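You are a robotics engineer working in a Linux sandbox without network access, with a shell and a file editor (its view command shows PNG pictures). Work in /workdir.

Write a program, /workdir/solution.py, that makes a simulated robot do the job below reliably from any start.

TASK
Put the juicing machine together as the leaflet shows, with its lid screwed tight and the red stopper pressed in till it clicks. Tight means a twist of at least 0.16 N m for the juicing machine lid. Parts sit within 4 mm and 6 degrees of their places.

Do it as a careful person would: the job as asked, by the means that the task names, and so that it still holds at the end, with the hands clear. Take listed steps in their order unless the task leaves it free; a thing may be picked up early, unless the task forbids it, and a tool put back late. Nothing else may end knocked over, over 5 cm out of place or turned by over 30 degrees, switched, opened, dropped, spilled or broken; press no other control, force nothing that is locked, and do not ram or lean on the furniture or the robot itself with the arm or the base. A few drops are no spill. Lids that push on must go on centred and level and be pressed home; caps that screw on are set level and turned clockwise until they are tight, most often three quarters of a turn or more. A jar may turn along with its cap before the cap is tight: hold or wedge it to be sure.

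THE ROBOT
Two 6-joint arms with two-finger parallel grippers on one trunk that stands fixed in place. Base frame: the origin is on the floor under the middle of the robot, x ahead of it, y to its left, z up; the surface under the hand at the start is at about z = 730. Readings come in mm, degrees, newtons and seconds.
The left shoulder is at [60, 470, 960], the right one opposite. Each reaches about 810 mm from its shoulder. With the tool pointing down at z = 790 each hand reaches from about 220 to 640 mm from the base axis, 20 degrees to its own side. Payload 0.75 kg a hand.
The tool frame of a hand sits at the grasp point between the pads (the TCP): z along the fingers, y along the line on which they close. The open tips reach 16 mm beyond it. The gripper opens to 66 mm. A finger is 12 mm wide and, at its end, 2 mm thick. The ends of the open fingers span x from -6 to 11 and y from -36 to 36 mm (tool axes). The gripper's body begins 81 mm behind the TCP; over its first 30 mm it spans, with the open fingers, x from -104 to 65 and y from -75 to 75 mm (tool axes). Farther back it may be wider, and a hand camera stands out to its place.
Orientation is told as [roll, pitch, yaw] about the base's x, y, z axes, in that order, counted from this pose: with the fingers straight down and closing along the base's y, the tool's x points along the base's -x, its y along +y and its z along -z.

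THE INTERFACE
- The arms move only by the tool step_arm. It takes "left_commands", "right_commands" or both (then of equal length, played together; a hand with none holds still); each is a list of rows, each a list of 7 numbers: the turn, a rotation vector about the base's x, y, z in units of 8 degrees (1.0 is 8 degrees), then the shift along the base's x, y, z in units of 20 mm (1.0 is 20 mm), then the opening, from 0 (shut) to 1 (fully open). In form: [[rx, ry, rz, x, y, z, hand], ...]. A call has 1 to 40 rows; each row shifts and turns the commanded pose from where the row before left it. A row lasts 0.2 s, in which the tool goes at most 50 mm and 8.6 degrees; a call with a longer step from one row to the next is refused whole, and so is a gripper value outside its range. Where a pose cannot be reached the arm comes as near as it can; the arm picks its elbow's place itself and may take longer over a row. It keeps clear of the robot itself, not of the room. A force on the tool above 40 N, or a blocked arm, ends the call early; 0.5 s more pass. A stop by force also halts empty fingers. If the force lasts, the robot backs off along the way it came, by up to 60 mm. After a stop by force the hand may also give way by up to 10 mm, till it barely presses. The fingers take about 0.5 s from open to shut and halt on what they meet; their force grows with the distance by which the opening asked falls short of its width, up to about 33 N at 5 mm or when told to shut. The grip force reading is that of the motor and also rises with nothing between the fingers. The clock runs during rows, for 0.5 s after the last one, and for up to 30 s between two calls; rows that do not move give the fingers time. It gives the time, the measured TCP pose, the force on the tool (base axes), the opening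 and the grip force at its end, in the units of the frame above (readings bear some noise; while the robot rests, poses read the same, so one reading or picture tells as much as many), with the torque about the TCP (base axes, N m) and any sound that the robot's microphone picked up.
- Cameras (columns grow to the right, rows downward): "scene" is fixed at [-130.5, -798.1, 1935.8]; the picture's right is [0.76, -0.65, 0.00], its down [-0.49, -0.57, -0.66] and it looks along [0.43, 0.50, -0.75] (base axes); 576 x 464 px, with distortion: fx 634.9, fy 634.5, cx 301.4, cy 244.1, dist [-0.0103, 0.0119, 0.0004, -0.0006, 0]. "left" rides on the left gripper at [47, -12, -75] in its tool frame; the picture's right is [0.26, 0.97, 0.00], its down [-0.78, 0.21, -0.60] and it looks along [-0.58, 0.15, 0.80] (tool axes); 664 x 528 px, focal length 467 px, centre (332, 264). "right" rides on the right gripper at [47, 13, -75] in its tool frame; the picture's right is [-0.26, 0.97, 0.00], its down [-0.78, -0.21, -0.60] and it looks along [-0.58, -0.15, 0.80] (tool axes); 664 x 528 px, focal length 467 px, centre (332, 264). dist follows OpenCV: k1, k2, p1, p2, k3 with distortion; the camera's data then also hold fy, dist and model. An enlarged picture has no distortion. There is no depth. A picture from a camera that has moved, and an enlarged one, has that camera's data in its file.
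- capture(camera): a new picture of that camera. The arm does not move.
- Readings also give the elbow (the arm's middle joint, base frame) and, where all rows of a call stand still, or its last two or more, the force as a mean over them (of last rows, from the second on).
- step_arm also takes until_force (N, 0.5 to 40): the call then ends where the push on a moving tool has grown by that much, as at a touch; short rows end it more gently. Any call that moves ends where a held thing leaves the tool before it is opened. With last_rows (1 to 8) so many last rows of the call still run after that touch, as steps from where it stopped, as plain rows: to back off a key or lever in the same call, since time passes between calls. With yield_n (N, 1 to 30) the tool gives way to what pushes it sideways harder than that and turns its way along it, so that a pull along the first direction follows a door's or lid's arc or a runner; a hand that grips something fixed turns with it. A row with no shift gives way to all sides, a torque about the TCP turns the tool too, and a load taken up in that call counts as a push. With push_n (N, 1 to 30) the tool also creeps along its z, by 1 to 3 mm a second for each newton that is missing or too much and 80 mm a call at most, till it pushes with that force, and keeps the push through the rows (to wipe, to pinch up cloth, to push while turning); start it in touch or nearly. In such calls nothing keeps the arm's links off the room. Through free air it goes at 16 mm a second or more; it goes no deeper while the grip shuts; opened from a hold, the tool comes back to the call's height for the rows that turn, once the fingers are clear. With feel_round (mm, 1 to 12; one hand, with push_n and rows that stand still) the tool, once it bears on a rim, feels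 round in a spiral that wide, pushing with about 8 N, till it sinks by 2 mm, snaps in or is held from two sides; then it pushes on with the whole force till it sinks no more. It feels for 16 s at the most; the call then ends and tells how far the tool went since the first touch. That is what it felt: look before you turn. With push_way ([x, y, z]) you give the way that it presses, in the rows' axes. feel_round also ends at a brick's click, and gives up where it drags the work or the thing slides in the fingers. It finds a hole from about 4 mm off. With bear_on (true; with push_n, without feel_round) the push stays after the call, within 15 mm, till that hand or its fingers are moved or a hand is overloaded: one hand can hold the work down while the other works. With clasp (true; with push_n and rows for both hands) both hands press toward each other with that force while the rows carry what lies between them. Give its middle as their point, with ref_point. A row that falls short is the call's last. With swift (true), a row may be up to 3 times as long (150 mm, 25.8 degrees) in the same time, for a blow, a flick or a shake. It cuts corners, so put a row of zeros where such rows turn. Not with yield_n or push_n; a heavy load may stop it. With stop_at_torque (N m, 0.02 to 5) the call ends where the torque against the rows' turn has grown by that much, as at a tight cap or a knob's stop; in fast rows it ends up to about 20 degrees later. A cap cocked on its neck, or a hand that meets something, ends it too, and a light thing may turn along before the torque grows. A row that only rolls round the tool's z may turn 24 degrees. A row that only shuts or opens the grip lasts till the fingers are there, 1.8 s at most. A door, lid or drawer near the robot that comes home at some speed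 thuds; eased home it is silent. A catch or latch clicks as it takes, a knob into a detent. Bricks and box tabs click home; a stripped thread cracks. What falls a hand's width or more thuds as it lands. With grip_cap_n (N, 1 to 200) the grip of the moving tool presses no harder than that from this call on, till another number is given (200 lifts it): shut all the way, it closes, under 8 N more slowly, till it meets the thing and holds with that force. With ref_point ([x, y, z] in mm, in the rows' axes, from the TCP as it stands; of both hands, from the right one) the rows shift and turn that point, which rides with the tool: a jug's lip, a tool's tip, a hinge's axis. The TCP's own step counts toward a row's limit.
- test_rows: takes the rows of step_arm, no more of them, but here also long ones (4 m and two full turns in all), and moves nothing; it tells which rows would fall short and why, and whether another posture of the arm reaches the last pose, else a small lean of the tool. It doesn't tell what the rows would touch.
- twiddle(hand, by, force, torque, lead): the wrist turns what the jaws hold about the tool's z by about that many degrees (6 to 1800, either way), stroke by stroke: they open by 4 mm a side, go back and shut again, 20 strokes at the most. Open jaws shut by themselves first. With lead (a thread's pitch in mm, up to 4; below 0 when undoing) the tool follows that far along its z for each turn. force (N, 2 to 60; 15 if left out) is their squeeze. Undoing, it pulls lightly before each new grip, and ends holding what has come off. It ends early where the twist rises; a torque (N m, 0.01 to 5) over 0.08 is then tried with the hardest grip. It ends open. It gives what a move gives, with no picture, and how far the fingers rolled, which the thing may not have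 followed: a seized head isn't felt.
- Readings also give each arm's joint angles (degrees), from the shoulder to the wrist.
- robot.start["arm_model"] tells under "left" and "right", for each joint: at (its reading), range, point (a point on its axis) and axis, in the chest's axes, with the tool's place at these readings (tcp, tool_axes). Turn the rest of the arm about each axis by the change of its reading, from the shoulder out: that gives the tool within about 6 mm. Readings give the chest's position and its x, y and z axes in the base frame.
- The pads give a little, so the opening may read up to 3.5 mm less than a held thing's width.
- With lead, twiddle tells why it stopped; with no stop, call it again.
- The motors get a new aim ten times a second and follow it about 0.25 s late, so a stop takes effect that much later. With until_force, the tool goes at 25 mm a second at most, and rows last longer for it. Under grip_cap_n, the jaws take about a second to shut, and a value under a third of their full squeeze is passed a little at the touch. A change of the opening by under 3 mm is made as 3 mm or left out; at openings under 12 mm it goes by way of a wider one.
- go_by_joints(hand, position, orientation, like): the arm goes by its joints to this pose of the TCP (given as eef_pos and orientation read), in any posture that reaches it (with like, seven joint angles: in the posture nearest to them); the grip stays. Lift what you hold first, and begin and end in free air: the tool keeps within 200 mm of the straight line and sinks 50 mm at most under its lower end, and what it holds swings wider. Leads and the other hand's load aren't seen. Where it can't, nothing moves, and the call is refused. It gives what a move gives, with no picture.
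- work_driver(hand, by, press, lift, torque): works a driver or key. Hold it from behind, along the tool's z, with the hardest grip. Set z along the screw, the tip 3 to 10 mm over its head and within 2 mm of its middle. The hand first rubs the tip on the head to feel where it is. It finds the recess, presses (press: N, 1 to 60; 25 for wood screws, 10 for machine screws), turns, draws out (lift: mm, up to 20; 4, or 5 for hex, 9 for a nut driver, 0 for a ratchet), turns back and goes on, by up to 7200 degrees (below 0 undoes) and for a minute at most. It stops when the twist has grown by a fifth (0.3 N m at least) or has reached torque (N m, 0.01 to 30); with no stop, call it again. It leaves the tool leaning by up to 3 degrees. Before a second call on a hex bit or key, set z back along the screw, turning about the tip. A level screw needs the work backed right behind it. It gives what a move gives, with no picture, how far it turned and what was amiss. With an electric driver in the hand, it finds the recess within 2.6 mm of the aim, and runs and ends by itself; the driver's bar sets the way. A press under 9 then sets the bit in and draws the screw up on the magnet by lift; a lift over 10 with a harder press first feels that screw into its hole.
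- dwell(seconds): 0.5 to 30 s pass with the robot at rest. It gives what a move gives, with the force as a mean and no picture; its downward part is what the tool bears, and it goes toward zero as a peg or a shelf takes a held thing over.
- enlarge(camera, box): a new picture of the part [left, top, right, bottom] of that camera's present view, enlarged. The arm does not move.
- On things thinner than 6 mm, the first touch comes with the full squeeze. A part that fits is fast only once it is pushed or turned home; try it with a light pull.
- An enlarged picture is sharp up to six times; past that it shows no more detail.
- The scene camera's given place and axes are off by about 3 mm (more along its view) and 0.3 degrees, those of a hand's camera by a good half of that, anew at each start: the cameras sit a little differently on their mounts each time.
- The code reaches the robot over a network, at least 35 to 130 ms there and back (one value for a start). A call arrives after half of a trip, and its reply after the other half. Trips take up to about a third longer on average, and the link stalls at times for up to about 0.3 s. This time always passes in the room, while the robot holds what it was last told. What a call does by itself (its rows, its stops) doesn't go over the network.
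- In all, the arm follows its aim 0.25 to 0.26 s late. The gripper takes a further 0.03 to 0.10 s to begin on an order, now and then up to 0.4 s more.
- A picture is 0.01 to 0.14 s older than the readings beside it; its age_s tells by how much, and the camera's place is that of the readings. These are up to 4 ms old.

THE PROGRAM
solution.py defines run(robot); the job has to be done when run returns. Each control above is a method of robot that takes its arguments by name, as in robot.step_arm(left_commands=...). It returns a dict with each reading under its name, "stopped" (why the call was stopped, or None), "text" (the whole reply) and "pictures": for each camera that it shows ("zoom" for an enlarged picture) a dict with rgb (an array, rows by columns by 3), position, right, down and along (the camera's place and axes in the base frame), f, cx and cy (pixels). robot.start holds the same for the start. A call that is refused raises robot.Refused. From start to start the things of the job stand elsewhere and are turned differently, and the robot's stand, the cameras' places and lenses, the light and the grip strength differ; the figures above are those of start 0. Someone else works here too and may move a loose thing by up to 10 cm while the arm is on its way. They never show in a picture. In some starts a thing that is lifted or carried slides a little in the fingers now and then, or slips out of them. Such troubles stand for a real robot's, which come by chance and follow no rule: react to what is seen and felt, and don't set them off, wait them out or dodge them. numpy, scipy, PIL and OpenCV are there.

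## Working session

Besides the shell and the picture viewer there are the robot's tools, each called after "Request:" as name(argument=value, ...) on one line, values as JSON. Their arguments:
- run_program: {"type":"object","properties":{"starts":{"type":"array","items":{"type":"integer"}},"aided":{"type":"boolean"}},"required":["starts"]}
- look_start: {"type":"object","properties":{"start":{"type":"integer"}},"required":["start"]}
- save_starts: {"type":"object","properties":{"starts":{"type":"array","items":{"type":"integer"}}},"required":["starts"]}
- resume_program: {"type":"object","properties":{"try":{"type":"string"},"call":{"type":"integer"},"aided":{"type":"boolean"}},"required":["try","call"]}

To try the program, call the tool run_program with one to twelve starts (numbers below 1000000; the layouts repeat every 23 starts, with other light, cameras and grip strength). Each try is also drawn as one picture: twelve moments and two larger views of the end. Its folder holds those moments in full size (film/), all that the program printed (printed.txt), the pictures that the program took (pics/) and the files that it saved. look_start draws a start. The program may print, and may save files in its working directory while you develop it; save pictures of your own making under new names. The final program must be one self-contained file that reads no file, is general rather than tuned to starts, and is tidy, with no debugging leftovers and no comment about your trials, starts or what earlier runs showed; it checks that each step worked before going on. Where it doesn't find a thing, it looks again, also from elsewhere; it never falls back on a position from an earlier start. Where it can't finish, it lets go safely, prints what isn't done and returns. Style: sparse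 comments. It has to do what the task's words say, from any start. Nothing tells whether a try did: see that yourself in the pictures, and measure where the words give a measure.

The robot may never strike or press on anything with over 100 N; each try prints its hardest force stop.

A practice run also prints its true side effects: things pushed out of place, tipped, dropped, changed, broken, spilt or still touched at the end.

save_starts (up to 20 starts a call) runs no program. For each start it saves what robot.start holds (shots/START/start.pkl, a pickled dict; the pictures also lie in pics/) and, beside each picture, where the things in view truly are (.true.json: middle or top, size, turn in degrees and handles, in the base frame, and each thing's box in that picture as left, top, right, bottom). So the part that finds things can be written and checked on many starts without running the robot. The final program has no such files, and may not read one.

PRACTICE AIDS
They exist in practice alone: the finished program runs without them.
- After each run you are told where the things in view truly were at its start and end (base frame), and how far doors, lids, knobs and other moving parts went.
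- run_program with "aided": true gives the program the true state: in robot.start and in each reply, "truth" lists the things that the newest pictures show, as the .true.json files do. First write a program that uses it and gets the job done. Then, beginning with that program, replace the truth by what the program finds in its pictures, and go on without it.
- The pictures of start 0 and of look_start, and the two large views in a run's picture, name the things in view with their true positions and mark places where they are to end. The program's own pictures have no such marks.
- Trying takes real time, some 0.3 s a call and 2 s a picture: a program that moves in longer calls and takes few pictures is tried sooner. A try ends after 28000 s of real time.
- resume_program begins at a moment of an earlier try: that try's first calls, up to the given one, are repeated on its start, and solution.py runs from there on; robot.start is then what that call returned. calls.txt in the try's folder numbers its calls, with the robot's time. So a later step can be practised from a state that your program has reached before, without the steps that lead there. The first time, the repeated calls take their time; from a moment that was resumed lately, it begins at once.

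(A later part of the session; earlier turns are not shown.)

View /workdir/runs/097_start246/film.png

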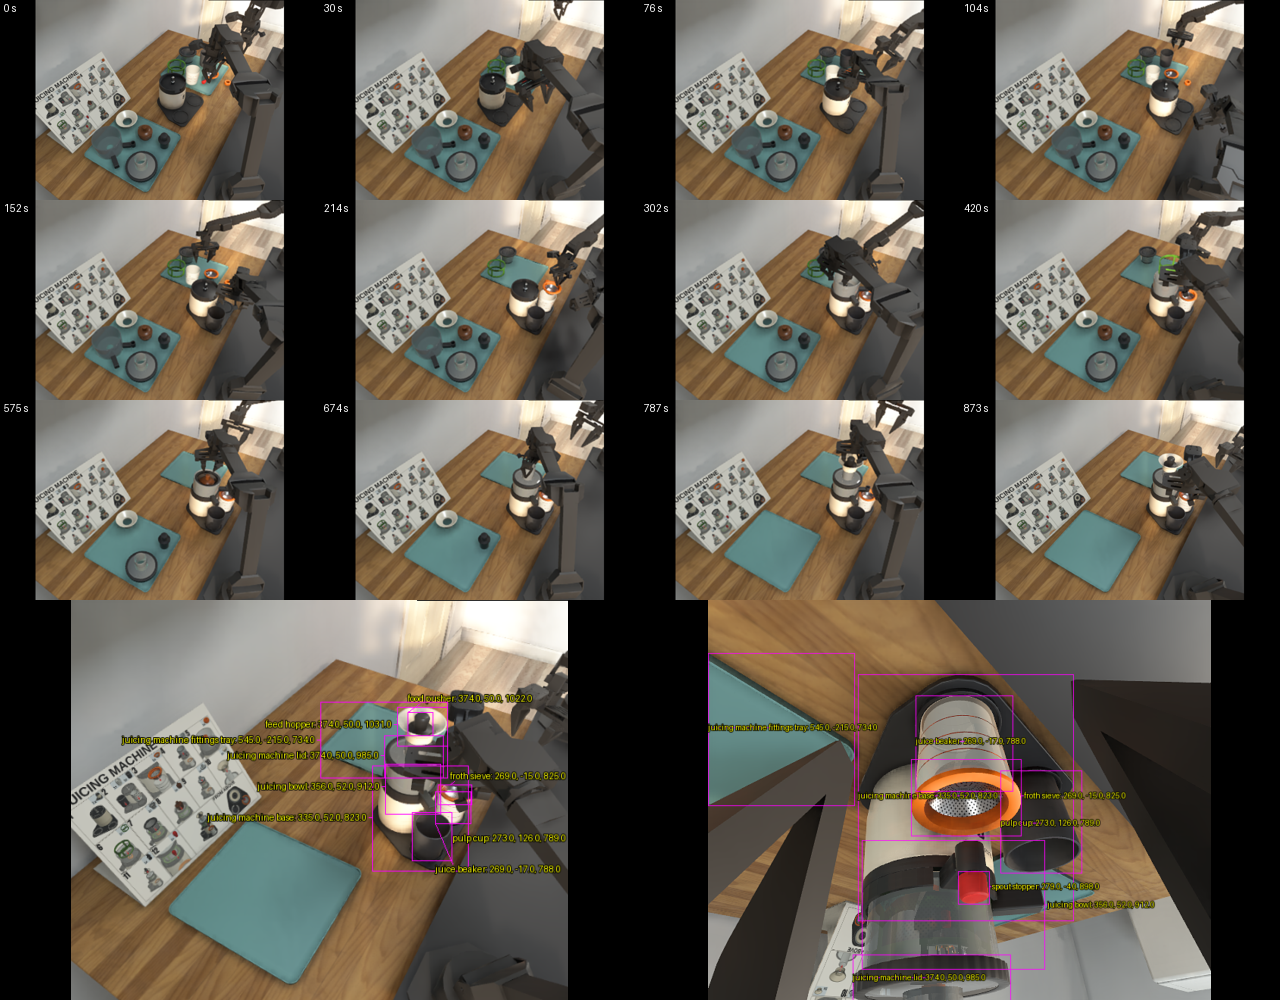

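Request:
run_program(starts=[260,261,262,263,264,265,266,267,268,269,270,271])

```text
start 260: the program ran to its end; ended at 956 s after 851 calls; force stops 0; side effects: none; picture: runs/098_start260/film.png
truly, at the start (base frame, mm): juicing machine base middle [507.0, 45.0, 823.0], turned -88.0 degrees; pulp cup middle [518.0, -380.0, 782.0], turned -94.0 degrees; juice beaker middle [531.0, -181.0, 782.0], turned -94.0 degrees; froth sieve middle [300.0, -164.0, 745.0], turned -30.0 degrees; juicing bowl middle [614.0, 420.0, 777.0], turned -94.0 degrees; shaft seal middle [448.0, -180.0, 744.0], turned 92.0 degrees; wiper cage middle [654.0, -214.0, 766.0], turned -94.0 degrees; strainer basket middle [645.0, -363.0, 772.0], turned -94.0 degrees; juicing auger middle [507.0, 272.0, 775.0], turned -94.0 degrees; feed hopper middle [632.0, 263.0, 757.0], turned -94.0 degrees; food pusher middle [414.0, 312.0, 780.0], turned -11.0 degrees; juicing machine lid middle [449.0, 439.0, 775.0], turned -94.0 degrees; spout stopper middle [423.0, -415.0, 746.0], turned 22.0 degrees; juicing machine parts tray middle [535.0, 360.0, 734.0], turned -94.0 degrees; juicing machine fittings tray middle [550.0, -282.0, 734.0], turned -94.0 degrees
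truly, at the end (base frame, mm): juicing machine base middle [333.0, 44.0, 823.0], turned -97.0 degrees; pulp cup middle [277.0, 123.0, 789.0], turned -79.0 degrees; juice beaker middle [261.0, -19.0, 788.0], turned -160.0 degrees; froth sieve middle [261.0, -18.0, 825.0], turned -123.0 degrees; juicing bowl middle [354.0, 42.0, 912.0], turned -100.0 degrees; feed hopper middle [373.0, 38.0, 1031.0], turned -149.0 degrees; food pusher middle [371.0, 38.0, 1022.0], turned -126.0 degrees; juicing machine lid middle [372.0, 38.0, 985.0], turned -179.0 degrees; spout stopper middle [272.0, -8.0, 898.0], turned 171.0 degrees; juicing machine parts tray middle [535.0, 360.0, 734.0], turned -94.0 degrees
setback: the right arm was stopped in row 7 (right hand): the held thing left the tool; the commanded pose is now the measured one
the juicing machine is put together

start 261: the program ran to its end; ended at 898 s after 852 calls; force stops 0; side effects: none; picture: runs/098_start261/film.png
truly, at the start (base frame, mm): juicing machine base middle [486.0, -56.0, 823.0], turned -87.0 degrees; pulp cup middle [491.0, -472.0, 782.0], turned -87.0 degrees; juice beaker middle [480.0, -272.0, 782.0], turned -87.0 degrees; froth sieve middle [401.0, -377.0, 750.0], turned -87.0 degrees; juicing bowl middle [569.0, 330.0, 777.0], turned -90.0 degrees; shaft seal middle [379.0, -268.0, 744.0], turned -87.0 degrees; wiper cage middle [606.0, -290.0, 766.0], turned -87.0 degrees; strainer basket middle [615.0, -440.0, 772.0], turned -87.0 degrees; juicing auger middle [473.0, 175.0, 775.0], turned -90.0 degrees; feed hopper middle [598.0, 175.0, 757.0], turned -90.0 degrees; food pusher middle [349.0, 202.0, 780.0], turned -119.0 degrees; juicing machine lid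 middle [403.0, 338.0, 775.0], turned -90.0 degrees; spout stopper middle [267.0, -266.0, 741.0], turned 88.0 degrees; juicing machine fittings tray middle [511.0, -371.0, 734.0], turned -87.0 degrees; juicing machine parts tray middle [495.0, 265.0, 734.0], turned -90.0 degrees
truly, at the end (base frame, mm): juicing machine base middle [315.0, -40.0, 823.0], turned -95.0 degrees; pulp cup middle [258.0, 38.0, 789.0], turned -40.0 degrees; juice beaker middle [245.0, -104.0, 788.0], turned -159.0 degrees; froth sieve middle [246.0, -104.0, 825.0], turned 2.0 degrees; juicing bowl middle [336.0, -41.0, 912.0], turned -97.0 degrees; feed hopper middle [355.0, -44.0, 1031.0], turned -112.0 degrees; food pusher middle [354.0, -43.0, 1022.0], turned 160.0 degrees; juicing machine lid middle [355.0, -43.0, 985.0], turned 173.0 degrees; spout stopper middle [257.0, -94.0, 898.0], turned 157.0 degrees; juicing machine fittings tray middle [510.0, -371.0, 734.0], turned -87.0 degrees; juicing machine parts tray middle [495.0, 265.0, 734.0], turned -90.0 degrees
setback: lost hold or sight of the auger
the juicing machine is put together

start 262: the program ran to its end; ended at 906 s after 814 calls; force stops 0; side effects: none; picture: runs/098_start262/film.png
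truly, at the start (base frame, mm): juicing machine base middle [460.0, -40.0, 823.0], turned -88.0 degrees; pulp cup middle [478.0, -476.0, 782.0], turned -92.0 degrees; juice beaker middle [483.0, -277.0, 782.0], turned -92.0 degrees; froth sieve middle [396.0, -374.0, 750.0], turned -92.0 degrees; juicing bowl middle [558.0, 369.0, 777.0], turned -88.0 degrees; shaft seal middle [270.0, -305.0, 740.0], turned -28.0 degrees; wiper cage middle [608.0, -305.0, 766.0], turned -92.0 degrees; strainer basket middle [617.0, -498.0, 772.0], turned 20.0 degrees; juicing auger middle [468.0, 210.0, 775.0], turned -88.0 degrees; feed hopper middle [593.0, 214.0, 757.0], turned -88.0 degrees; food pusher middle [364.0, 226.0, 780.0], turned -88.0 degrees; juicing machine lid middle [392.0, 370.0, 775.0], turned -88.0 degrees; spout stopper middle [479.0, -348.0, 746.0], turned -13.0 degrees; juicing machine fittings tray middle [506.0, -377.0, 734.0], turned -92.0 degrees; juicing machine parts tray middle [487.0, 301.0, 734.0], turned -88.0 degrees
truly, at the end (base frame, mm): juicing machine base middle [329.0, -39.0, 823.0], turned -96.0 degrees; pulp cup middle [273.0, 40.0, 789.0], turned 2.0 degrees; juice beaker middle [257.0, -102.0, 788.0], turned 98.0 degrees; froth sieve middle [258.0, -101.0, 825.0], turned 92.0 degrees; juicing bowl middle [350.0, -40.0, 912.0], turned -99.0 degrees; feed hopper middle [368.0, -44.0, 1031.0], turned 164.0 degrees; food pusher middle [369.0, -44.0, 1022.0], turned -51.0 degrees; juicing machine lid middle [369.0, -44.0, 985.0], turned -161.0 degrees; spout stopper middle [269.0, -91.0, 898.0], turned -158.0 degrees; juicing machine fittings tray middle [506.0, -377.0, 734.0], turned -92.0 degrees; juicing machine parts tray middle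 [487.0, 301.0, 734.0], turned -88.0 degrees
setback: the left arm was stopped in row 5 (left hand): the held thing left the tool; the commanded pose is now the measured one
the juicing machine is put together

start 263: the program ran to its end; ended at 934 s after 840 calls; force stops 0; side effects: none; picture: runs/098_start263/film.png
truly, at the start (base frame, mm): juicing machine base middle [474.0, -50.0, 823.0], turned -83.0 degrees; pulp cup middle [489.0, -471.0, 782.0], turned -92.0 degrees; juice beaker middle [494.0, -271.0, 782.0], turned -92.0 degrees; froth sieve middle [407.0, -369.0, 750.0], turned -92.0 degrees; juicing bowl middle [569.0, 330.0, 777.0], turned -90.0 degrees; shaft seal middle [286.0, -245.0, 740.0], turned 23.0 degrees; wiper cage middle [619.0, -299.0, 766.0], turned -92.0 degrees; strainer basket middle [615.0, -449.0, 772.0], turned -92.0 degrees; juicing auger middle [476.0, 195.0, 775.0], turned -166.0 degrees; feed hopper middle [598.0, 175.0, 757.0], turned -90.0 degrees; food pusher middle [351.0, 179.0, 780.0], turned -78.0 degrees; juicing machine lid middle [403.0, 338.0, 775.0], turned -90.0 degrees; spout stopper middle [276.0, -322.0, 741.0], turned 6.0 degrees; juicing machine fittings tray middle [517.0, -372.0, 734.0], turned -92.0 degrees; juicing machine parts tray middle [495.0, 265.0, 734.0], turned -90.0 degrees
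truly, at the end (base frame, mm): juicing machine base middle [323.0, -30.0, 823.0], turned -98.0 degrees; pulp cup middle [270.0, 51.0, 789.0], turned 69.0 degrees; juice beaker middle [250.0, -91.0, 788.0], turned 175.0 degrees; froth sieve middle [251.0, -91.0, 825.0], turned 1.0 degrees; juicing bowl middle [344.0, -32.0, 912.0], turned -101.0 degrees; feed hopper middle [362.0, -36.0, 1031.0], turned 145.0 degrees; food pusher middle [363.0, -36.0, 1022.0], turned 37.0 degrees; juicing machine lid middle [363.0, -36.0, 985.0], turned 19.0 degrees; spout stopper middle [262.0, -80.0, 898.0], turned -100.0 degrees; juicing machine fittings tray middle [517.0, -372.0, 734.0], turned -92.0 degrees
setback: the left arm was stopped in row 7 (left hand): the held thing left the tool; the commanded pose is now the measured one
the juicing machine is put together

start 264: the program ran to its end; ended at 951 s after 874 calls; force stops 0; side effects: none; picture: runs/098_start264/film.png
truly, at the start (base frame, mm): juicing machine base middle [508.0, 33.0, 823.0], turned -90.0 degrees; pulp cup middle [435.0, -379.0, 782.0], turned -100.0 degrees; juice beaker middle [520.0, -165.0, 782.0], turned -90.0 degrees; froth sieve middle [435.0, -265.0, 750.0], turned -90.0 degrees; juicing bowl middle [619.0, 430.0, 777.0], turned -90.0 degrees; shaft seal middle [420.0, -155.0, 744.0], turned -90.0 degrees; wiper cage middle [645.0, -190.0, 766.0], turned -90.0 degrees; strainer basket middle [647.0, -380.0, 772.0], turned -28.0 degrees; juicing auger middle [523.0, 275.0, 775.0], turned -90.0 degrees; feed hopper middle [648.0, 275.0, 757.0], turned -90.0 degrees; food pusher middle [257.0, 220.0, 775.0], turned -54.0 degrees; juicing machine lid middle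 [453.0, 438.0, 775.0], turned -90.0 degrees; spout stopper middle [260.0, -190.0, 741.0], turned -121.0 degrees; juicing machine fittings tray middle [545.0, -265.0, 734.0], turned -90.0 degrees; juicing machine parts tray middle [545.0, 365.0, 734.0], turned -90.0 degrees
truly, at the end (base frame, mm): juicing machine base middle [337.0, 40.0, 823.0], turned -93.0 degrees; pulp cup middle [275.0, 116.0, 789.0], turned -142.0 degrees; juice beaker middle [270.0, -27.0, 788.0], turned -111.0 degrees; froth sieve middle [270.0, -26.0, 825.0], turned 58.0 degrees; juicing bowl middle [358.0, 40.0, 912.0], turned -95.0 degrees; feed hopper middle [377.0, 39.0, 1031.0], turned -154.0 degrees; food pusher middle [377.0, 39.0, 1022.0], turned 17.0 degrees; juicing machine lid middle [376.0, 38.0, 985.0], turned -53.0 degrees; spout stopper middle [280.0, -15.0, 898.0], turned -170.0 degrees; juicing machine fittings tray middle [545.0, -265.0, 734.0], turned -90.0 degrees
setback: the sieve is not where it was
the juicing machine is put together

start 265: the program ran to its end; ended at 977 s after 883 calls; force stops 0; side effects: none; picture: runs/098_start265/film.png
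truly, at the start (base frame, mm): juicing machine base middle [523.0, 51.0, 823.0], turned -88.0 degrees; pulp cup middle [543.0, -376.0, 782.0], turned -87.0 degrees; juice beaker middle [531.0, -176.0, 782.0], turned -87.0 degrees; froth sieve middle [452.0, -281.0, 750.0], turned -87.0 degrees; juicing bowl middle [614.0, 450.0, 777.0], turned -93.0 degrees; shaft seal middle [271.0, -120.0, 740.0], turned -14.0 degrees; wiper cage middle [657.0, -194.0, 766.0], turned -87.0 degrees; strainer basket middle [666.0, -344.0, 772.0], turned -87.0 degrees; juicing auger middle [510.0, 299.0, 775.0], turned -93.0 degrees; feed hopper middle [635.0, 293.0, 757.0], turned -93.0 degrees; food pusher middle [408.0, 324.0, 780.0], turned -93.0 degrees; juicing machine lid middle [448.0, 465.0, 775.0], turned -93.0 degrees; spout stopper middle [413.0, -193.0, 746.0], turned 136.0 degrees; juicing machine fittings tray middle [562.0, -275.0, 734.0], turned -87.0 degrees; juicing machine parts tray middle [537.0, 388.0, 734.0], turned -93.0 degrees
truly, at the end (base frame, mm): juicing machine base middle [331.0, 41.0, 823.0], turned -94.0 degrees; pulp cup middle [272.0, 116.0, 789.0], turned 88.0 degrees; juice beaker middle [263.0, -26.0, 788.0], turned -72.0 degrees; froth sieve middle [263.0, -25.0, 825.0], turned 74.0 degrees; juicing bowl middle [352.0, 41.0, 912.0], turned -96.0 degrees; feed hopper middle [370.0, 39.0, 1031.0], turned -128.0 degrees; food pusher middle [370.0, 39.0, 1022.0], turned 157.0 degrees; juicing machine lid middle [370.0, 38.0, 985.0], turned 158.0 degrees; spout stopper middle [274.0, -14.0, 898.0], turned 175.0 degrees
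setback: the base is not where it was
setback: the left arm was stopped in row 6 (left hand): the held thing left the tool; the commanded pose is now the measured one
the juicing machine is put together

start 266: the program ran to its end; ended at 876 s after 808 calls; force stops 0; side effects: none; picture: runs/098_start266/film.png
truly, at the start (base frame, mm): juicing machine base middle [509.0, -58.0, 823.0], turned -87.0 degrees; pulp cup middle [480.0, -497.0, 782.0], turned -88.0 degrees; juice beaker middle [475.0, -297.0, 782.0], turned -88.0 degrees; froth sieve middle [393.0, -400.0, 750.0], turned -88.0 degrees; juicing bowl middle [570.0, 327.0, 777.0], turned -95.0 degrees; shaft seal middle [253.0, -307.0, 740.0], turned 3.0 degrees; wiper cage middle [601.0, -319.0, 766.0], turned -88.0 degrees; strainer basket middle [605.0, -469.0, 772.0], turned -88.0 degrees; juicing auger middle [461.0, 181.0, 775.0], turned -95.0 degrees; feed hopper middle [585.0, 170.0, 757.0], turned -95.0 degrees; food pusher middle [360.0, 210.0, 780.0], turned -95.0 degrees; juicing machine lid middle [405.0, 349.0, 775.0], turned -95.0 degrees; spout stopper middle [495.0, -382.0, 746.0], turned 48.0 degrees; juicing machine fittings tray middle [503.0, -397.0, 734.0], turned -88.0 degrees; juicing machine parts tray middle [490.0, 269.0, 734.0], turned -95.0 degrees
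truly, at the end (base frame, mm): juicing machine base middle [330.0, -45.0, 823.0], turned -93.0 degrees; pulp cup middle [269.0, 31.0, 789.0], turned 135.0 degrees; juice beaker middle [262.0, -112.0, 788.0], turned -61.0 degrees; froth sieve middle [262.0, -111.0, 825.0], turned 86.0 degrees; juicing bowl middle [351.0, -45.0, 912.0], turned -95.0 degrees; feed hopper middle [369.0, -48.0, 1031.0], turned -131.0 degrees; food pusher middle [369.0, -47.0, 1022.0], turned -54.0 degrees; juicing machine lid middle [370.0, -47.0, 985.0], turned -160.0 degrees; spout stopper middle [274.0, -101.0, 898.0], turned -95.0 degrees; juicing machine parts tray middle [490.0, 269.0, 734.0], turned -95.0 degrees; juicing machine fittings tray middle [503.0, -397.0, 734.0], turned -88.0 degrees
the juicing machine is put together

start 267: the program ran to its end; ended at 908 s after 804 calls; force stops 0; side effects: none; picture: runs/098_start267/film.png
truly, at the start (base frame, mm): juicing machine base middle [522.0, 4.0, 823.0], turned -94.0 degrees; pulp cup middle [419.0, -436.0, 782.0], turned 9.0 degrees; juice beaker middle [470.0, -215.0, 782.0], turned -90.0 degrees; froth sieve middle [385.0, -315.0, 750.0], turned -90.0 degrees; juicing bowl middle [569.0, 380.0, 777.0], turned -90.0 degrees; shaft seal middle [266.0, -210.0, 740.0], turned -93.0 degrees; wiper cage middle [595.0, -240.0, 766.0], turned -90.0 degrees; strainer basket middle [552.0, -430.0, 772.0], turned -90.0 degrees; juicing auger middle [473.0, 225.0, 775.0], turned -90.0 degrees; feed hopper middle [598.0, 225.0, 757.0], turned -90.0 degrees; food pusher middle [378.0, 263.0, 780.0], turned 124.0 degrees; juicing machine lid middle [403.0, 388.0, 775.0], turned -90.0 degrees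; spout stopper middle [340.0, -393.0, 746.0], turned -50.0 degrees; juicing machine fittings tray middle [495.0, -315.0, 734.0], turned -90.0 degrees; juicing machine parts tray middle [495.0, 315.0, 734.0], turned -90.0 degrees
truly, at the end (base frame, mm): juicing machine base middle [327.0, -29.0, 823.0], turned -100.0 degrees; pulp cup middle [276.0, 53.0, 789.0], turned -59.0 degrees; juice beaker middle [251.0, -88.0, 788.0], turned -45.0 degrees; froth sieve middle [251.0, -87.0, 825.0], turned -69.0 degrees; juicing bowl middle [347.0, -31.0, 912.0], turned -101.0 degrees; feed hopper middle [365.0, -36.0, 1031.0], turned 158.0 degrees; food pusher middle [366.0, -36.0, 1022.0], turned -137.0 degrees; juicing machine lid middle [366.0, -35.0, 985.0], turned 62.0 degrees; spout stopper middle [265.0, -80.0, 898.0], turned -95.0 degrees; juicing machine fittings tray middle [495.0, -315.0, 734.0], turned -90.0 degrees; juicing machine parts tray middle [495.0, 315.0, 734.0], turned -90.0 degrees
setback: the base is not where it was
the juicing machine is put together

start 268: the program ran to its end; ended at 953 s after 868 calls; force stops 0; side effects: none; picture: runs/098_start268/film.png
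truly, at the start (base frame, mm): juicing machine base middle [535.0, -50.0, 823.0], turned -84.0 degrees; pulp cup middle [520.0, -486.0, 782.0], turned -95.0 degrees; juice beaker middle [538.0, -287.0, 782.0], turned -95.0 degrees; froth sieve middle [417.0, -345.0, 750.0], turned -73.0 degrees; juicing bowl middle [604.0, 330.0, 777.0], turned -90.0 degrees; shaft seal middle [542.0, -370.0, 744.0], turned 82.0 degrees; wiper cage middle [660.0, -323.0, 766.0], turned -95.0 degrees; strainer basket middle [647.0, -472.0, 772.0], turned -95.0 degrees; juicing auger middle [507.0, 175.0, 775.0], turned -90.0 degrees; feed hopper middle [632.0, 175.0, 757.0], turned -90.0 degrees; food pusher middle [404.0, 196.0, 780.0], turned -90.0 degrees; juicing machine lid middle [438.0, 339.0, 775.0], turned -90.0 degrees; spout stopper middle [259.0, -383.0, 741.0], turned 104.0 degrees; juicing machine fittings tray middle [554.0, -389.0, 734.0], turned -95.0 degrees; juicing machine parts tray middle [530.0, 265.0, 734.0], turned -90.0 degrees
truly, at the end (base frame, mm): juicing machine base middle [338.0, -45.0, 823.0], turned -95.0 degrees; pulp cup middle [280.0, 33.0, 789.0], turned 178.0 degrees; juice beaker middle [269.0, -113.0, 788.0], turned -168.0 degrees; froth sieve middle [269.0, -114.0, 825.0], turned 128.0 degrees; juicing bowl middle [360.0, -46.0, 912.0], turned -97.0 degrees; feed hopper middle [379.0, -49.0, 1031.0], turned 163.0 degrees; food pusher middle [379.0, -49.0, 1022.0], turned -16.0 degrees; juicing machine lid middle [378.0, -49.0, 985.0], turned -126.0 degrees; spout stopper middle [281.0, -100.0, 898.0], turned 178.0 degrees; juicing machine parts tray middle [530.0, 265.0, 734.0], turned -90.0 degrees
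setback: the cup is not where it was
setback: lost hold or sight of the cage
setback: the left arm was stopped in row 6 (left hand): the held thing left the tool; the commanded pose is now the measured one
the juicing machine is put together

start 269: the program ran to its end; ended at 1451 s after 1143 calls; force stops 0; side effects: none; picture: runs/098_start269/film.png
truly, at the start (base frame, mm): juicing machine base middle [498.0, 96.0, 823.0], turned -94.0 degrees; pulp cup middle [520.0, -315.0, 782.0], turned -90.0 degrees; juice beaker middle [520.0, -115.0, 782.0], turned -90.0 degrees; froth sieve middle [435.0, -215.0, 750.0], turned -90.0 degrees; juicing bowl middle [615.0, 504.0, 777.0], turned -87.0 degrees; shaft seal middle [323.0, -215.0, 740.0], turned 109.0 degrees; wiper cage middle [645.0, -140.0, 766.0], turned -90.0 degrees; strainer basket middle [645.0, -290.0, 772.0], turned -90.0 degrees; juicing auger middle [528.0, 365.0, 775.0], turned -179.0 degrees; feed hopper middle [651.0, 350.0, 757.0], turned -87.0 degrees; food pusher middle [422.0, 360.0, 780.0], turned -87.0 degrees; juicing machine lid middle [448.0, 504.0, 775.0], turned -87.0 degrees; spout stopper middle [448.0, -143.0, 746.0], turned -103.0 degrees; juicing machine fittings tray middle [545.0, -215.0, 734.0], turned -90.0 degrees
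truly, at the end (base frame, mm): juicing machine base middle [329.0, 60.0, 823.0], turned -93.0 degrees; pulp cup middle [269.0, 134.0, 789.0], turned -131.0 degrees; juice beaker middle [262.0, -10.0, 788.0], turned -134.0 degrees; froth sieve middle [263.0, -9.0, 825.0], turned 109.0 degrees; juicing bowl middle [350.0, 60.0, 912.0], turned -93.0 degrees; strainer basket middle [369.0, 58.0, 912.0], turned -45.0 degrees; juicing auger middle [424.0, 159.0, 764.0], turned 146.0 degrees; feed hopper middle [651.0, 350.0, 757.0], turned -87.0 degrees; food pusher middle [422.0, 360.0, 780.0], turned -87.0 degrees; juicing machine lid middle [448.0, 504.0, 775.0], turned -87.0 degrees; spout stopper middle [450.0, -144.0, 746.0], turned -13.0 degrees; juicing machine parts tray middle [544.0, 435.0, 734.0], turned -87.0 degrees; juicing machine fittings tray middle [545.0, -215.0, 734.0], turned -90.0 degrees
setback: the left arm was stopped in row 10 (left hand): the held thing left the tool; the commanded pose is now the measured one
setback: cannot see the auger on the machine
setback: cannot see the auger on the machine
setback: cannot see the auger on the machine
setback: cannot see the auger on the machine
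setback: cannot see the auger on the machine
gave up after 6 attempts
not done: auger, lid, hopper, pusher, stopper

start 270: the program ran to its end; ended at 876 s after 832 calls; force stops 0; side effects: none; picture: runs/098_start270/film.png
truly, at the start (base frame, mm): juicing machine base middle [494.0, -60.0, 823.0], turned -93.0 degrees; pulp cup middle [453.0, -485.0, 782.0], turned -110.0 degrees; juice beaker middle [470.0, -265.0, 782.0], turned -90.0 degrees; froth sieve middle [385.0, -365.0, 750.0], turned -90.0 degrees; juicing bowl middle [569.0, 331.0, 777.0], turned -90.0 degrees; shaft seal middle [370.0, -255.0, 744.0], turned -90.0 degrees; wiper cage middle [595.0, -290.0, 766.0], turned -90.0 degrees; strainer basket middle [595.0, -440.0, 772.0], turned -90.0 degrees; juicing auger middle [473.0, 175.0, 775.0], turned -90.0 degrees; feed hopper middle [598.0, 175.0, 757.0], turned -90.0 degrees; food pusher middle [346.0, 198.0, 780.0], turned 91.0 degrees; juicing machine lid middle [403.0, 338.0, 775.0], turned -90.0 degrees; spout stopper middle [313.0, -251.0, 744.0], turned 176.0 degrees; juicing machine fittings tray middle [495.0, -365.0, 734.0], turned -90.0 degrees; juicing machine parts tray middle [495.0, 265.0, 734.0], turned -90.0 degrees
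truly, at the end (base frame, mm): juicing machine base middle [316.0, -38.0, 823.0], turned -93.0 degrees; pulp cup middle [255.0, 38.0, 789.0], turned 145.0 degrees; juice beaker middle [248.0, -105.0, 788.0], turned -21.0 degrees; froth sieve middle [248.0, -104.0, 825.0], turned 21.0 degrees; juicing bowl middle [337.0, -38.0, 912.0], turned -94.0 degrees; feed hopper middle [356.0, -39.0, 1031.0], turned 164.0 degrees; food pusher middle [356.0, -40.0, 1022.0], turned -17.0 degrees; juicing machine lid middle [356.0, -40.0, 985.0], turned 56.0 degrees; spout stopper middle [261.0, -95.0, 898.0], turned -66.0 degrees; juicing machine fittings tray middle [495.0, -365.0, 734.0], turned -90.0 degrees; juicing machine parts tray middle [495.0, 265.0, 734.0], turned -90.0 degrees
the juicing machine is put together

start 271: the program ran to its end; ended at 914 s after 823 calls; force stops 0; side effects: none; picture: runs/098_start271/film.png
truly, at the start (base frame, mm): juicing machine base middle [534.0, 56.0, 823.0], turned -89.0 degrees; pulp cup middle [541.0, -413.0, 782.0], turned -88.0 degrees; juice beaker middle [535.0, -213.0, 782.0], turned -88.0 degrees; froth sieve middle [453.0, -316.0, 750.0], turned -88.0 degrees; juicing bowl middle [608.0, 465.0, 777.0], turned -89.0 degrees; shaft seal middle [290.0, -153.0, 740.0], turned -43.0 degrees; wiper cage middle [661.0, -235.0, 766.0], turned -88.0 degrees; strainer basket middle [665.0, -385.0, 772.0], turned -88.0 degrees; juicing auger middle [514.0, 309.0, 775.0], turned -89.0 degrees; feed hopper middle [639.0, 310.0, 757.0], turned -89.0 degrees; food pusher middle [416.0, 349.0, 780.0], turned -161.0 degrees; juicing machine lid middle [442.0, 471.0, 775.0], turned -89.0 degrees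; spout stopper middle [449.0, -392.0, 746.0], turned -129.0 degrees; juicing machine fittings tray middle [563.0, -313.0, 734.0], turned -88.0 degrees
truly, at the end (base frame, mm): juicing machine base middle [334.0, 46.0, 823.0], turned -94.0 degrees; pulp cup middle [273.0, 122.0, 789.0], turned -161.0 degrees; juice beaker middle [265.0, -20.0, 788.0], turned 100.0 degrees; froth sieve middle [265.0, -19.0, 825.0], turned -162.0 degrees; juicing bowl middle [354.0, 46.0, 912.0], turned -96.0 degrees; feed hopper middle [373.0, 44.0, 1031.0], turned -121.0 degrees; food pusher middle [372.0, 44.0, 1022.0], turned 62.0 degrees; juicing machine lid middle [373.0, 44.0, 985.0], turned 160.0 degrees; spout stopper middle [276.0, -8.0, 898.0], turned 161.0 degrees; juicing machine fittings tray middle [563.0, -313.0, 734.0], turned -88.0 degrees
the juicing machine is put together
```

```bash
cd /workdir && cp solution.py /tmp/solution_098.py && sed -n 258,600p dev/p7_job.py
```

```text
            self.assume(body, pose)
            body.fallen = body.name in SEATS
            finds.append((self.spotted(body, 110, (74, 62, 50)), body.pose))
        else:
            share, pose = max(finds, key=lambda find: find[0])
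            self.assume(body, pose)
            if share < 0.3 or self.spotted(body, size, (62, 50, 74)) < SEEN:
                self.assume(body, before)
                raise Missing(f"cannot find the {body.name}")
        body.vague, body.fallen = False, toppled(body)


# ---------------------------------------------------------------- handling

class Hands:
    """Takes parts, sets them down, presses and turns them."""

    def __init__(self, world, mover, eyes):
        self.world, self.mover, self.eyes, self.base = world, mover, eyes, world.things["base"]

    def way_in(self, body, hold):
        """The way back along which the fingers come to the hold, and how far back they are clear of the part."""
        axes = body.pose[:3, :3]
        if body.grip.radius:
            back = axes @ about("z", bearing(hold[:3, 3])) @ body.grip.back
        else:
            back = -axes @ hold[:3, 2] if by_stand(body.middle) else UP
        return back, max(((body.shape.corners - hold[:3, 3]) @ axes.T @ back).max(), -5) + 23

    def holds(self, body):
        """The tool poses that grip the part, in its own axes, by turn about its axis and by slant."""
        first = bearing(body.pose[2, :3]) + 90 if body.lying else 0
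        return TURNS[:, None] @ spun(first) @ body.grip.poses

    def costs(self, arm, body, grip, *stations):
        return Space(self.world, arm, [body, self.world.other(arm)], grip.gap).cost(*stations)

    def placing(self, arm, body, seat):
        """How awkward it is to set the part on the seat with each hold."""
        poses = seat.pose @ self.holds(body)
        cost = self.costs(arm, body, body.grip, shifted(poses, UP * max(seat.floor, 0)),
                          shifted(poses, UP * seat.top + hover(arm, seat)))
        return np.max([np.roll(cost, -steps, 0) for steps in range(seat.swivel // TURN_STEP + 1)], axis=0)

    def choose(self, arm, body, seat=None):
        """The best hold for taking the part, the tool's pose with it on the seat, and how awkward they are."""
        grip, holds = body.grip, self.holds(body)
        poses = body.pose @ holds
        ways = np.array([[back * (clear + 20) for back, clear in (self.way_in(body, hold) for hold in row)]
                         for row in holds])
        take = self.costs(arm, body, grip, *(shifted(poses, share * ways) for share in np.linspace(0, 1, 4)))
        take += grip.cost + 0.3 * self.world.rng.random(take.shape)
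        if body.lying:
            askew = np.maximum(np.abs(poses[..., 2, 1]) - abs(grip.back[0]), 0)
            take += np.where(askew < 0.55, (askew / 0.07) ** 2, np.inf)
        if seat is None:
            return holds.reshape(-1, 4, 4)[take.argmin()], None, take.min()
        total = take[:, None] + self.placing(arm, body, seat)
        if body.name in KEYED:
            total[~np.eye(len(TURNS), dtype=bool)] = np.inf
        i, j, k = np.unravel_index(total.argmin(), total.shape)
        return holds[i, k], seat.pose @ holds[j, k], total.min()

    def approach(self, arm, body, hold, gap, back, clear):
        """Brings the fingers to the hold from this far back, where they are clear, looking twice on the way."""
        world, mover = self.world, self.mover
        mover.travel(arm, shifted(body.pose @ hold, back * (clear + 35)))
        world.loosen(body, np.r_[1, 1, 0, 0, 0, 0], frame(body.local[:3, 3]))
        if self.eyes.examine(body, [arm]) < SEEN:
            raise Failure(f"the {body.name} is not where it was")
        mover.jaws(arm, gap)
        mover.reach(arm, shifted(body.pose @ hold, back * clear), 2.0)
        if self.eyes.examine(body, [arm]) < SEEN:
            raise Failure(f"the {body.name} is not where it was")
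        mover.reach(arm, body.pose @ hold, 1.2, speed=50)

    def pick(self, arm, body, hold):
        world, mover, grip = self.world, self.mover, body.grip
        self.approach(arm, body, hold, grip.gap, *self.way_in(body, hold))
        mover.jaws(arm, 0, grip_cap_n=grip.force)
        if not max(grip.width - 4.5, 0.3) < arm.gap < grip.width + 4:
            raise Failure(f"the fingers missed the {body.name}")
        world.attach(body, arm)
        arm.load, under = body, STAND_FRONT - carry(body.pose, body.shape.corners)[:, 0].min()
        if under > 0:
            mover.check(arm, mover.straight(arm, shifted(arm.pose, np.array([under + 25, 0, 5])), 30))
        start, taken, stood = arm.pose, body.local, tilt_of(body.pose) < 5
        mover.check(arm, mover.straight(arm, shifted(start, UP * 30), 50))
        self.check_hold(arm, 1.5, [arm])
        if grip.radius and stood and body.swings < 2 and tilt_of(inverse(taken) @ body.local) > 7.5:
            body.local, body.swings = taken, body.swings + 1
            mover.straight(arm, start, 30)
            self.release(arm)
            raise Failure(f"the {body.name} swings in the fingers")

    def holding(self, arm):
        return arm.load is not None and arm.gap > max(arm.load.grip.width - 6, 0.3)

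    def find_load(self, arm, slip, arms):
        """Finds out how the part now lies in the fingers, where it may have slid down. Returns whether it is there."""
        world, body, start = self.world, arm.load, arm.load.pose

        def share(drop):
            world.put(body, shifted(start, -UP * drop), np.zeros(6), arm)
            world.loosen(body, spread(3, 6), PADS)
            return self.eyes.examine(body, arms)

        if not self.holding(arm):
            return False
        world.loosen(body, spread(slip, 2 * slip), PADS)
        found = self.eyes.examine(body, arms)
        if found < (PLAIN / np.sqrt(body.shape.contrast) if slip > 1 else SEEN):
            found = share(max((0, 7, 14), key=lambda drop: share(drop) - 0.01 * drop))
        return found >= SEEN

    def check_hold(self, arm, slip, arms):
        if not self.find_load(arm, slip, arms):
            raise Failure(f"lost hold or sight of the {arm.load.name}")

    def goal(self, arm, seat, planned, height, aside=0):
        """The tool pose, near the planned one, that holds the load this high above the seat."""
        pose, local = shifted(seat.pose, UP * height + aside), arm.load.local
        if arm.load.name not in KEYED:
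            axes = pose[:3, :3].T @ planned[:3, :3] @ local[:3, :3]
            pose = pose @ spun(np.arctan2(axes[1, 0] - axes[0, 1], axes[0, 0] + axes[1, 1]) / DEG)
        return pose @ inverse(local)

    def sink(self, arm, seat, planned, floor, aside=0, swivel=0):
        """Lowers the load in short steps, till it bears on something or is down to this height.

        Where it bears too early, it is turned by up to the swivel. Returns the plan, turned likewise.
        """
        aim = height = seat.offset(arm.load)[1]
        turns = [4.0 * np.sign(swivel)] * (abs(swivel) // 4)
        while height > floor + 2 and aim > floor - 4:
            # The joints stick, so without a push from below it takes a longer lag to tell a touch.
            if height - aim < (4.5 if arm.force[2] > 2.5 else 9):
                aim = min(aim, height) - 3
            elif turns and height > seat.engaged:
                planned = spun(turns.pop()) @ planned
            else:
                break
            reply = self.mover.nudge(arm, self.goal(arm, seat, planned, aim, aside), arm.load.place, touching=True)
            height = seat.offset(arm.load)[1]
            if reply["stopped"]:
                break
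        self.mover.relax(arm)
        return planned

    def lower(self, arm, seat, planned):
        """Takes the load through the seat's gates; where it catches, it is raised and tried a little to one side."""
        mover, body = self.mover, arm.load
        cameras = [arm, self.world.other(arm)]
        mover.travel(arm, self.goal(arm, seat, planned, seat.top, hover(arm, seat)))
        self.eyes.doubt(seat.below)
        self.check_hold(arm, 1.5, cameras)
        self.eyes.confirm(self.base, cameras)
        if seat.top > seat.gates[0] + 5:
            mover.reach(arm, self.goal(arm, seat, planned, seat.top + 8), 2.0, body.place, 40)
        tried, first = [], planned
        while len(tried) < 14:
            gate = max([gate for gate in seat.gates if gate < seat.offset(body)[1] + 4] + seat.gates[-1:])
            aside = polar(0.6 * np.sqrt(tried.count(gate)), 137.5 * len(tried))
            tried.append(gate)
            mover.reach(arm, self.goal(arm, seat, planned, gate + 7, aside), 1.5, body.place, 40)
            self.check_hold(arm, 0.5, cameras)
            mover.reach(arm, self.goal(arm, seat, planned, gate + 4, aside), 0.7, body.place, 40)
            floor = max([lower + 7 for lower in seat.gates if lower < gate] + [seat.floor])
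            swivel = seat.swivel if twist_between(first, planned)[5] < 20 * DEG else -seat.swivel
            planned = self.sink(arm, seat, planned, floor, aside, swivel)
            self.check_hold(arm, 1, cameras)
            if seat.offset(body)[1] < seat.engaged and self.centred(arm, seat, planned):
                return
        raise Failure(f"the {body.name} does not go in")

    def centred(self, arm, seat, planned):
        """Whether the load may be let go. One that has to drop the last bit is lined up once more."""
        for _ in range(3):
            if seat.floor < 15 or seat.offset(arm.load)[0] < 1.5:
                break
            self.mover.reach(arm, self.goal(arm, seat, planned, seat.floor + 1), 0.7, arm.load.place, 40)
            self.check_hold(arm, 0.5, [arm, self.world.other(arm)])
        aside, height, _ = seat.offset(arm.load)
        return aside < (7 if height < 1.5 else 3)

    def release(self, arm):
        """Opens the fingers and draws them off the part."""
        body, mover = arm.load, self.mover
        back = self.way_in(body, inverse(body.local))[0]
        self.world.attach(body, None)
        arm.load = None
        mover.jaws(arm, body.grip.gap, grip_cap_n=200)
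        mover.straight(arm, shifted(arm.pose, back * 30), 50)

    def free_spots(self, arm, body):
        """Points on the table that are away from everything and handy for this arm, best first."""
        spots = grid((255, 571), (-480, 481), 15.0).astype(float)
        spots[:, 2] = floor_under(self.world, spots)
        skins = [(other.pose, other.shape.skin(SKIN_STEP)) for other in self.world.known() if other is not body]
        points = np.concatenate([carry(pose, skin[skin[:, 2] > TRAY - TABLE]) for pose, skin in skins])
        room = cKDTree(points[:, :2]).query(spots[:, :2])[0] - max(body.shape.radius, 30)
        away, reach = (np.linalg.norm(spots[:, :2] - point, axis=1)
                       for point in ((380, 340 * arm.side), arm.shoulder[:2]))
        excess = [(40 - room) / 8, (285 - spots[:, 0]) / 25, (275 - reach) / 12, away / 100]
        return spots[(np.maximum(excess, 0) ** 2).sum(0).argsort()[:50:5]]

    def landing(self, arm, spots):
        """The pose in which to set the load down. One that cannot be stood up is laid so that it can be next time."""
        body, angles = arm.load, np.arange(-180, 180, 15)[:, None]
        space = Space(self.world, arm, [body])
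        for tilt, spot in product(sorted(postures(body) + TIPPING.get(body.name, ())), spots):
            ways = frame(spot, about("z", bearing(arm.shoulder - spot) + angles))
            poses = ways @ resting(body, tilt) @ (TURNS if tilt else TURNS[:1])
            tools = poses @ inverse(body.local)
            cost = space.cost(tools, shifted(tools, UP * 30))
            if tilt:
                cost += ((angles + 60 * arm.side) / 30) ** 2 + (tools[..., 2, 1] / 0.1) ** 2
            if np.isfinite(cost.min()):
                return poses.reshape(-1, 4, 4)[cost.argmin()]
        raise Failure(f"no way to set the {body.name} down")

    def set_aside(self, arm):
        """Sets the load down where it is easy to take again."""
        body = arm.load
        pose = self.landing(arm, self.free_spots(arm, body))
        self.mover.travel(arm, shifted(pose @ inverse(body.local), UP * 30))
        self.find_load(arm, 1.5, [arm])
        self.mover.reach(arm, shifted(pose @ inverse(body.local), UP * 8), 2.0, speed=40)
        self.let_down(arm)
        self.eyes.assume(body, pose)
        body.fallen = tilt_of(pose) > 1

    def let_down(self, arm):
        """Lowers the load onto whatever is under it, and lets go."""
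        body = arm.load
        height = carry(body.pose, body.shape.corners)[:, 2].min() - floor_under(self.world, body.place[None])[0]
        self.sink(arm, Seat(None, shifted(body.pose, -UP * height)), arm.pose, -4)
        self.release(arm)

    def press(self, body, seat):
        """Pushes the part straight down with the finger tips, one of them on its high side, ever harder."""
        world, mover, grip = self.world, self.mover, PRESSES[body.name]
        holds = (TURNS[:, None] @ grip.poses).reshape(-1, 4, 4)
        poses = seat.pose @ holds
        arms = list(world.arms.values())
        cost = np.array([self.costs(arm, body, grip, poses, shifted(poses, UP * 45)) for arm in arms])
        cost += np.tile(10 * grip.cost, len(TURNS)) + grip.gap * np.abs(poses[:, :2, 0] @ body.pose[:2, 2])
        if not np.isfinite(cost.min()):
            raise Failure(f"no way to press the {body.name}")
        cost += [[length_of(arm.pose, pose) / 200 for pose in poses] for arm in arms]
        i, j = np.unravel_index(cost.argmin(), cost.shape)
        arm, hold = arms[i], holds[j]
        self.eyes.watch(world.other(arm), body, seat.pose, [poses[j], shifted(poses[j], UP * 100)])
        _, height, tilt = seat.offset(body)
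        raised = max(height, 0) + 6 + body.shape.radius * np.sin(tilt * DEG)
        if tilt > 8:
            top = (carry(body.pose, UP * body.shape.height) - seat.pose[:3, 3]) * (1, 1, 0)
            hold = shifted(hold, unit(top) * min(norm(top), 4.5) @ seat.pose[:3, :3])
        if length_of(arm.pose, shifted(seat.pose @ hold, UP * (raised + 20))) > 25:
            mover.travel(arm, shifted(seat.pose @ hold, UP * (raised + 20)))
        self.eyes.examine(body, [arm, world.other(arm)])
        mover.jaws(arm, grip.gap)
        mover.reach(arm, shifted(seat.pose @ hold, UP * raised), 1.0, speed=40)
        for push in np.arange(3, 30, 1.5):
            home = seat.pose @ hold
            reply = mover.strain(arm, shifted(home, UP * (arm.place[2] - home[2, 3] - 1)), -push * UP, 2)
            sunk = body.name == "seal" and arm.place[2] - home[2, 3] < 3
            if reply["stopped"] or world.clicked() or arm.force[2] > (22 if sunk else 32) or sunk and push >= 15:
                break
        mover.relax(arm)
        mover.straight(arm, shifted(arm.pose, UP * 35), 50)

    def roll_to(self, arm, angle):
        """Turns the open hand on the spot, to this angle of its last joint."""
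        left = angle - arm.joints(arm.read)[5]
        count = int(abs(left) / 8) + 1
        self.mover.roll(arm, left / count, count)

    def wind(self, arm):
        """One clockwise stroke, in small steps once the twist rises. Returns whether it got tight."""
        lead = LID_TRAVEL / LID_TURN
        for _ in range(12):
            count = min(int((160 - arm.joints(arm.read)[5]) / 6), 40)
            if count < 2:
                break
            if self.mover.roll(arm, 6, count, lead, stop_at_torque=0.25)["stopped"]:
                for _ in range(10):
                    if self.mover.roll(arm, 2, 1, lead)[arm.name + "_ft_torque"][2] >= LID_TORQUE:
                        return True
                    if arm.joints(arm.read)[5] > 160:
                        break
        return False

    def screw(self, lid):
        """Turns the lid by its chute till it is tight, coming in from the side. Returns how far it went."""
        world, mover, turned = self.world, self.mover, 0.0
        arm = min(world.arms.values(), key=lambda arm: norm(arm.shoulder - lid.place))
        back = unit((arm.shoulder - lid.place) * (1, 1, 0))
        upright = frame(carry(lid.pose, (0, 0, 45)), about("z", bearing(-back)) @ DOWN_POSE)
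        hold, entry = inverse(lid.pose) @ upright, arm.joints(upright)[5] - arm.offsets[5]
        self.eyes.watch(world.other(arm), lid, lid.pose, [upright @ spun(angle) for angle in (0, 90, 180, 270)])
        self.approach(arm, lid, hold, FULL_GAP, back, 52)
        try:
            for force in (24, 24, 200, 200):
                self.roll_to(arm, -150)
                mover.reach(arm, frame(carry(lid.pose, hold[:3, 3]), about("z", bearing(-arm.pose[:3, 0])) @ DOWN_POSE))
                mover.jaws(arm, 0, grip_cap_n=force)
                mover.strain(arm, arm.pose, -3 * UP)
                start = arm.joints(arm.read)[5]
                tight = self.wind(arm)
                turned += arm.joints(arm.read)[5] - start
                mover.relax(arm)
                mover.jaws(arm, FULL_GAP, grip_cap_n=200)
                if tight:
                    return turned
            raise Failure("the lid does not get tight")
        finally:
            self.roll_to(arm, entry)
            mover.straight(arm, shifted(arm.pose, back * 70), 50)


# ---------------------------------------------------------------- the job

class Job:
    def __init__(self, robot):
        self.world = World(robot)
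        self.mover = Mover(self.world)
        self.eyes = Eyes(self.world, self.mover)
        self.hands = Hands(self.world, self.mover, self.eyes)
        self.things, self.arms, self.base = self.world.things, self.world.arms, self.world.things["base"]
        self.seats = {name: Seat(self.things[below], frame(point), *heights)
                      for name, (below, point, *heights) in SEATS.items()}
        self.trays = [self.things[name + " tray"] for name in self.arms]
        self.owner = {name: arm for arm in self.arms.values() for name in SIDES[arm.name]}
        self.todo = list(SEATS)

    @property
    def heading(self):
        return bearing(self.base.pose[:3, 0])

    def gaps(self, steps, bodies):
        """How near the base's plate comes to these bodies after each of the steps."""
        tree = cKDTree(np.concatenate([carry(body.pose, body.shape.skin(SKIN_STEP))[:, :2] for body in bodies]))
```

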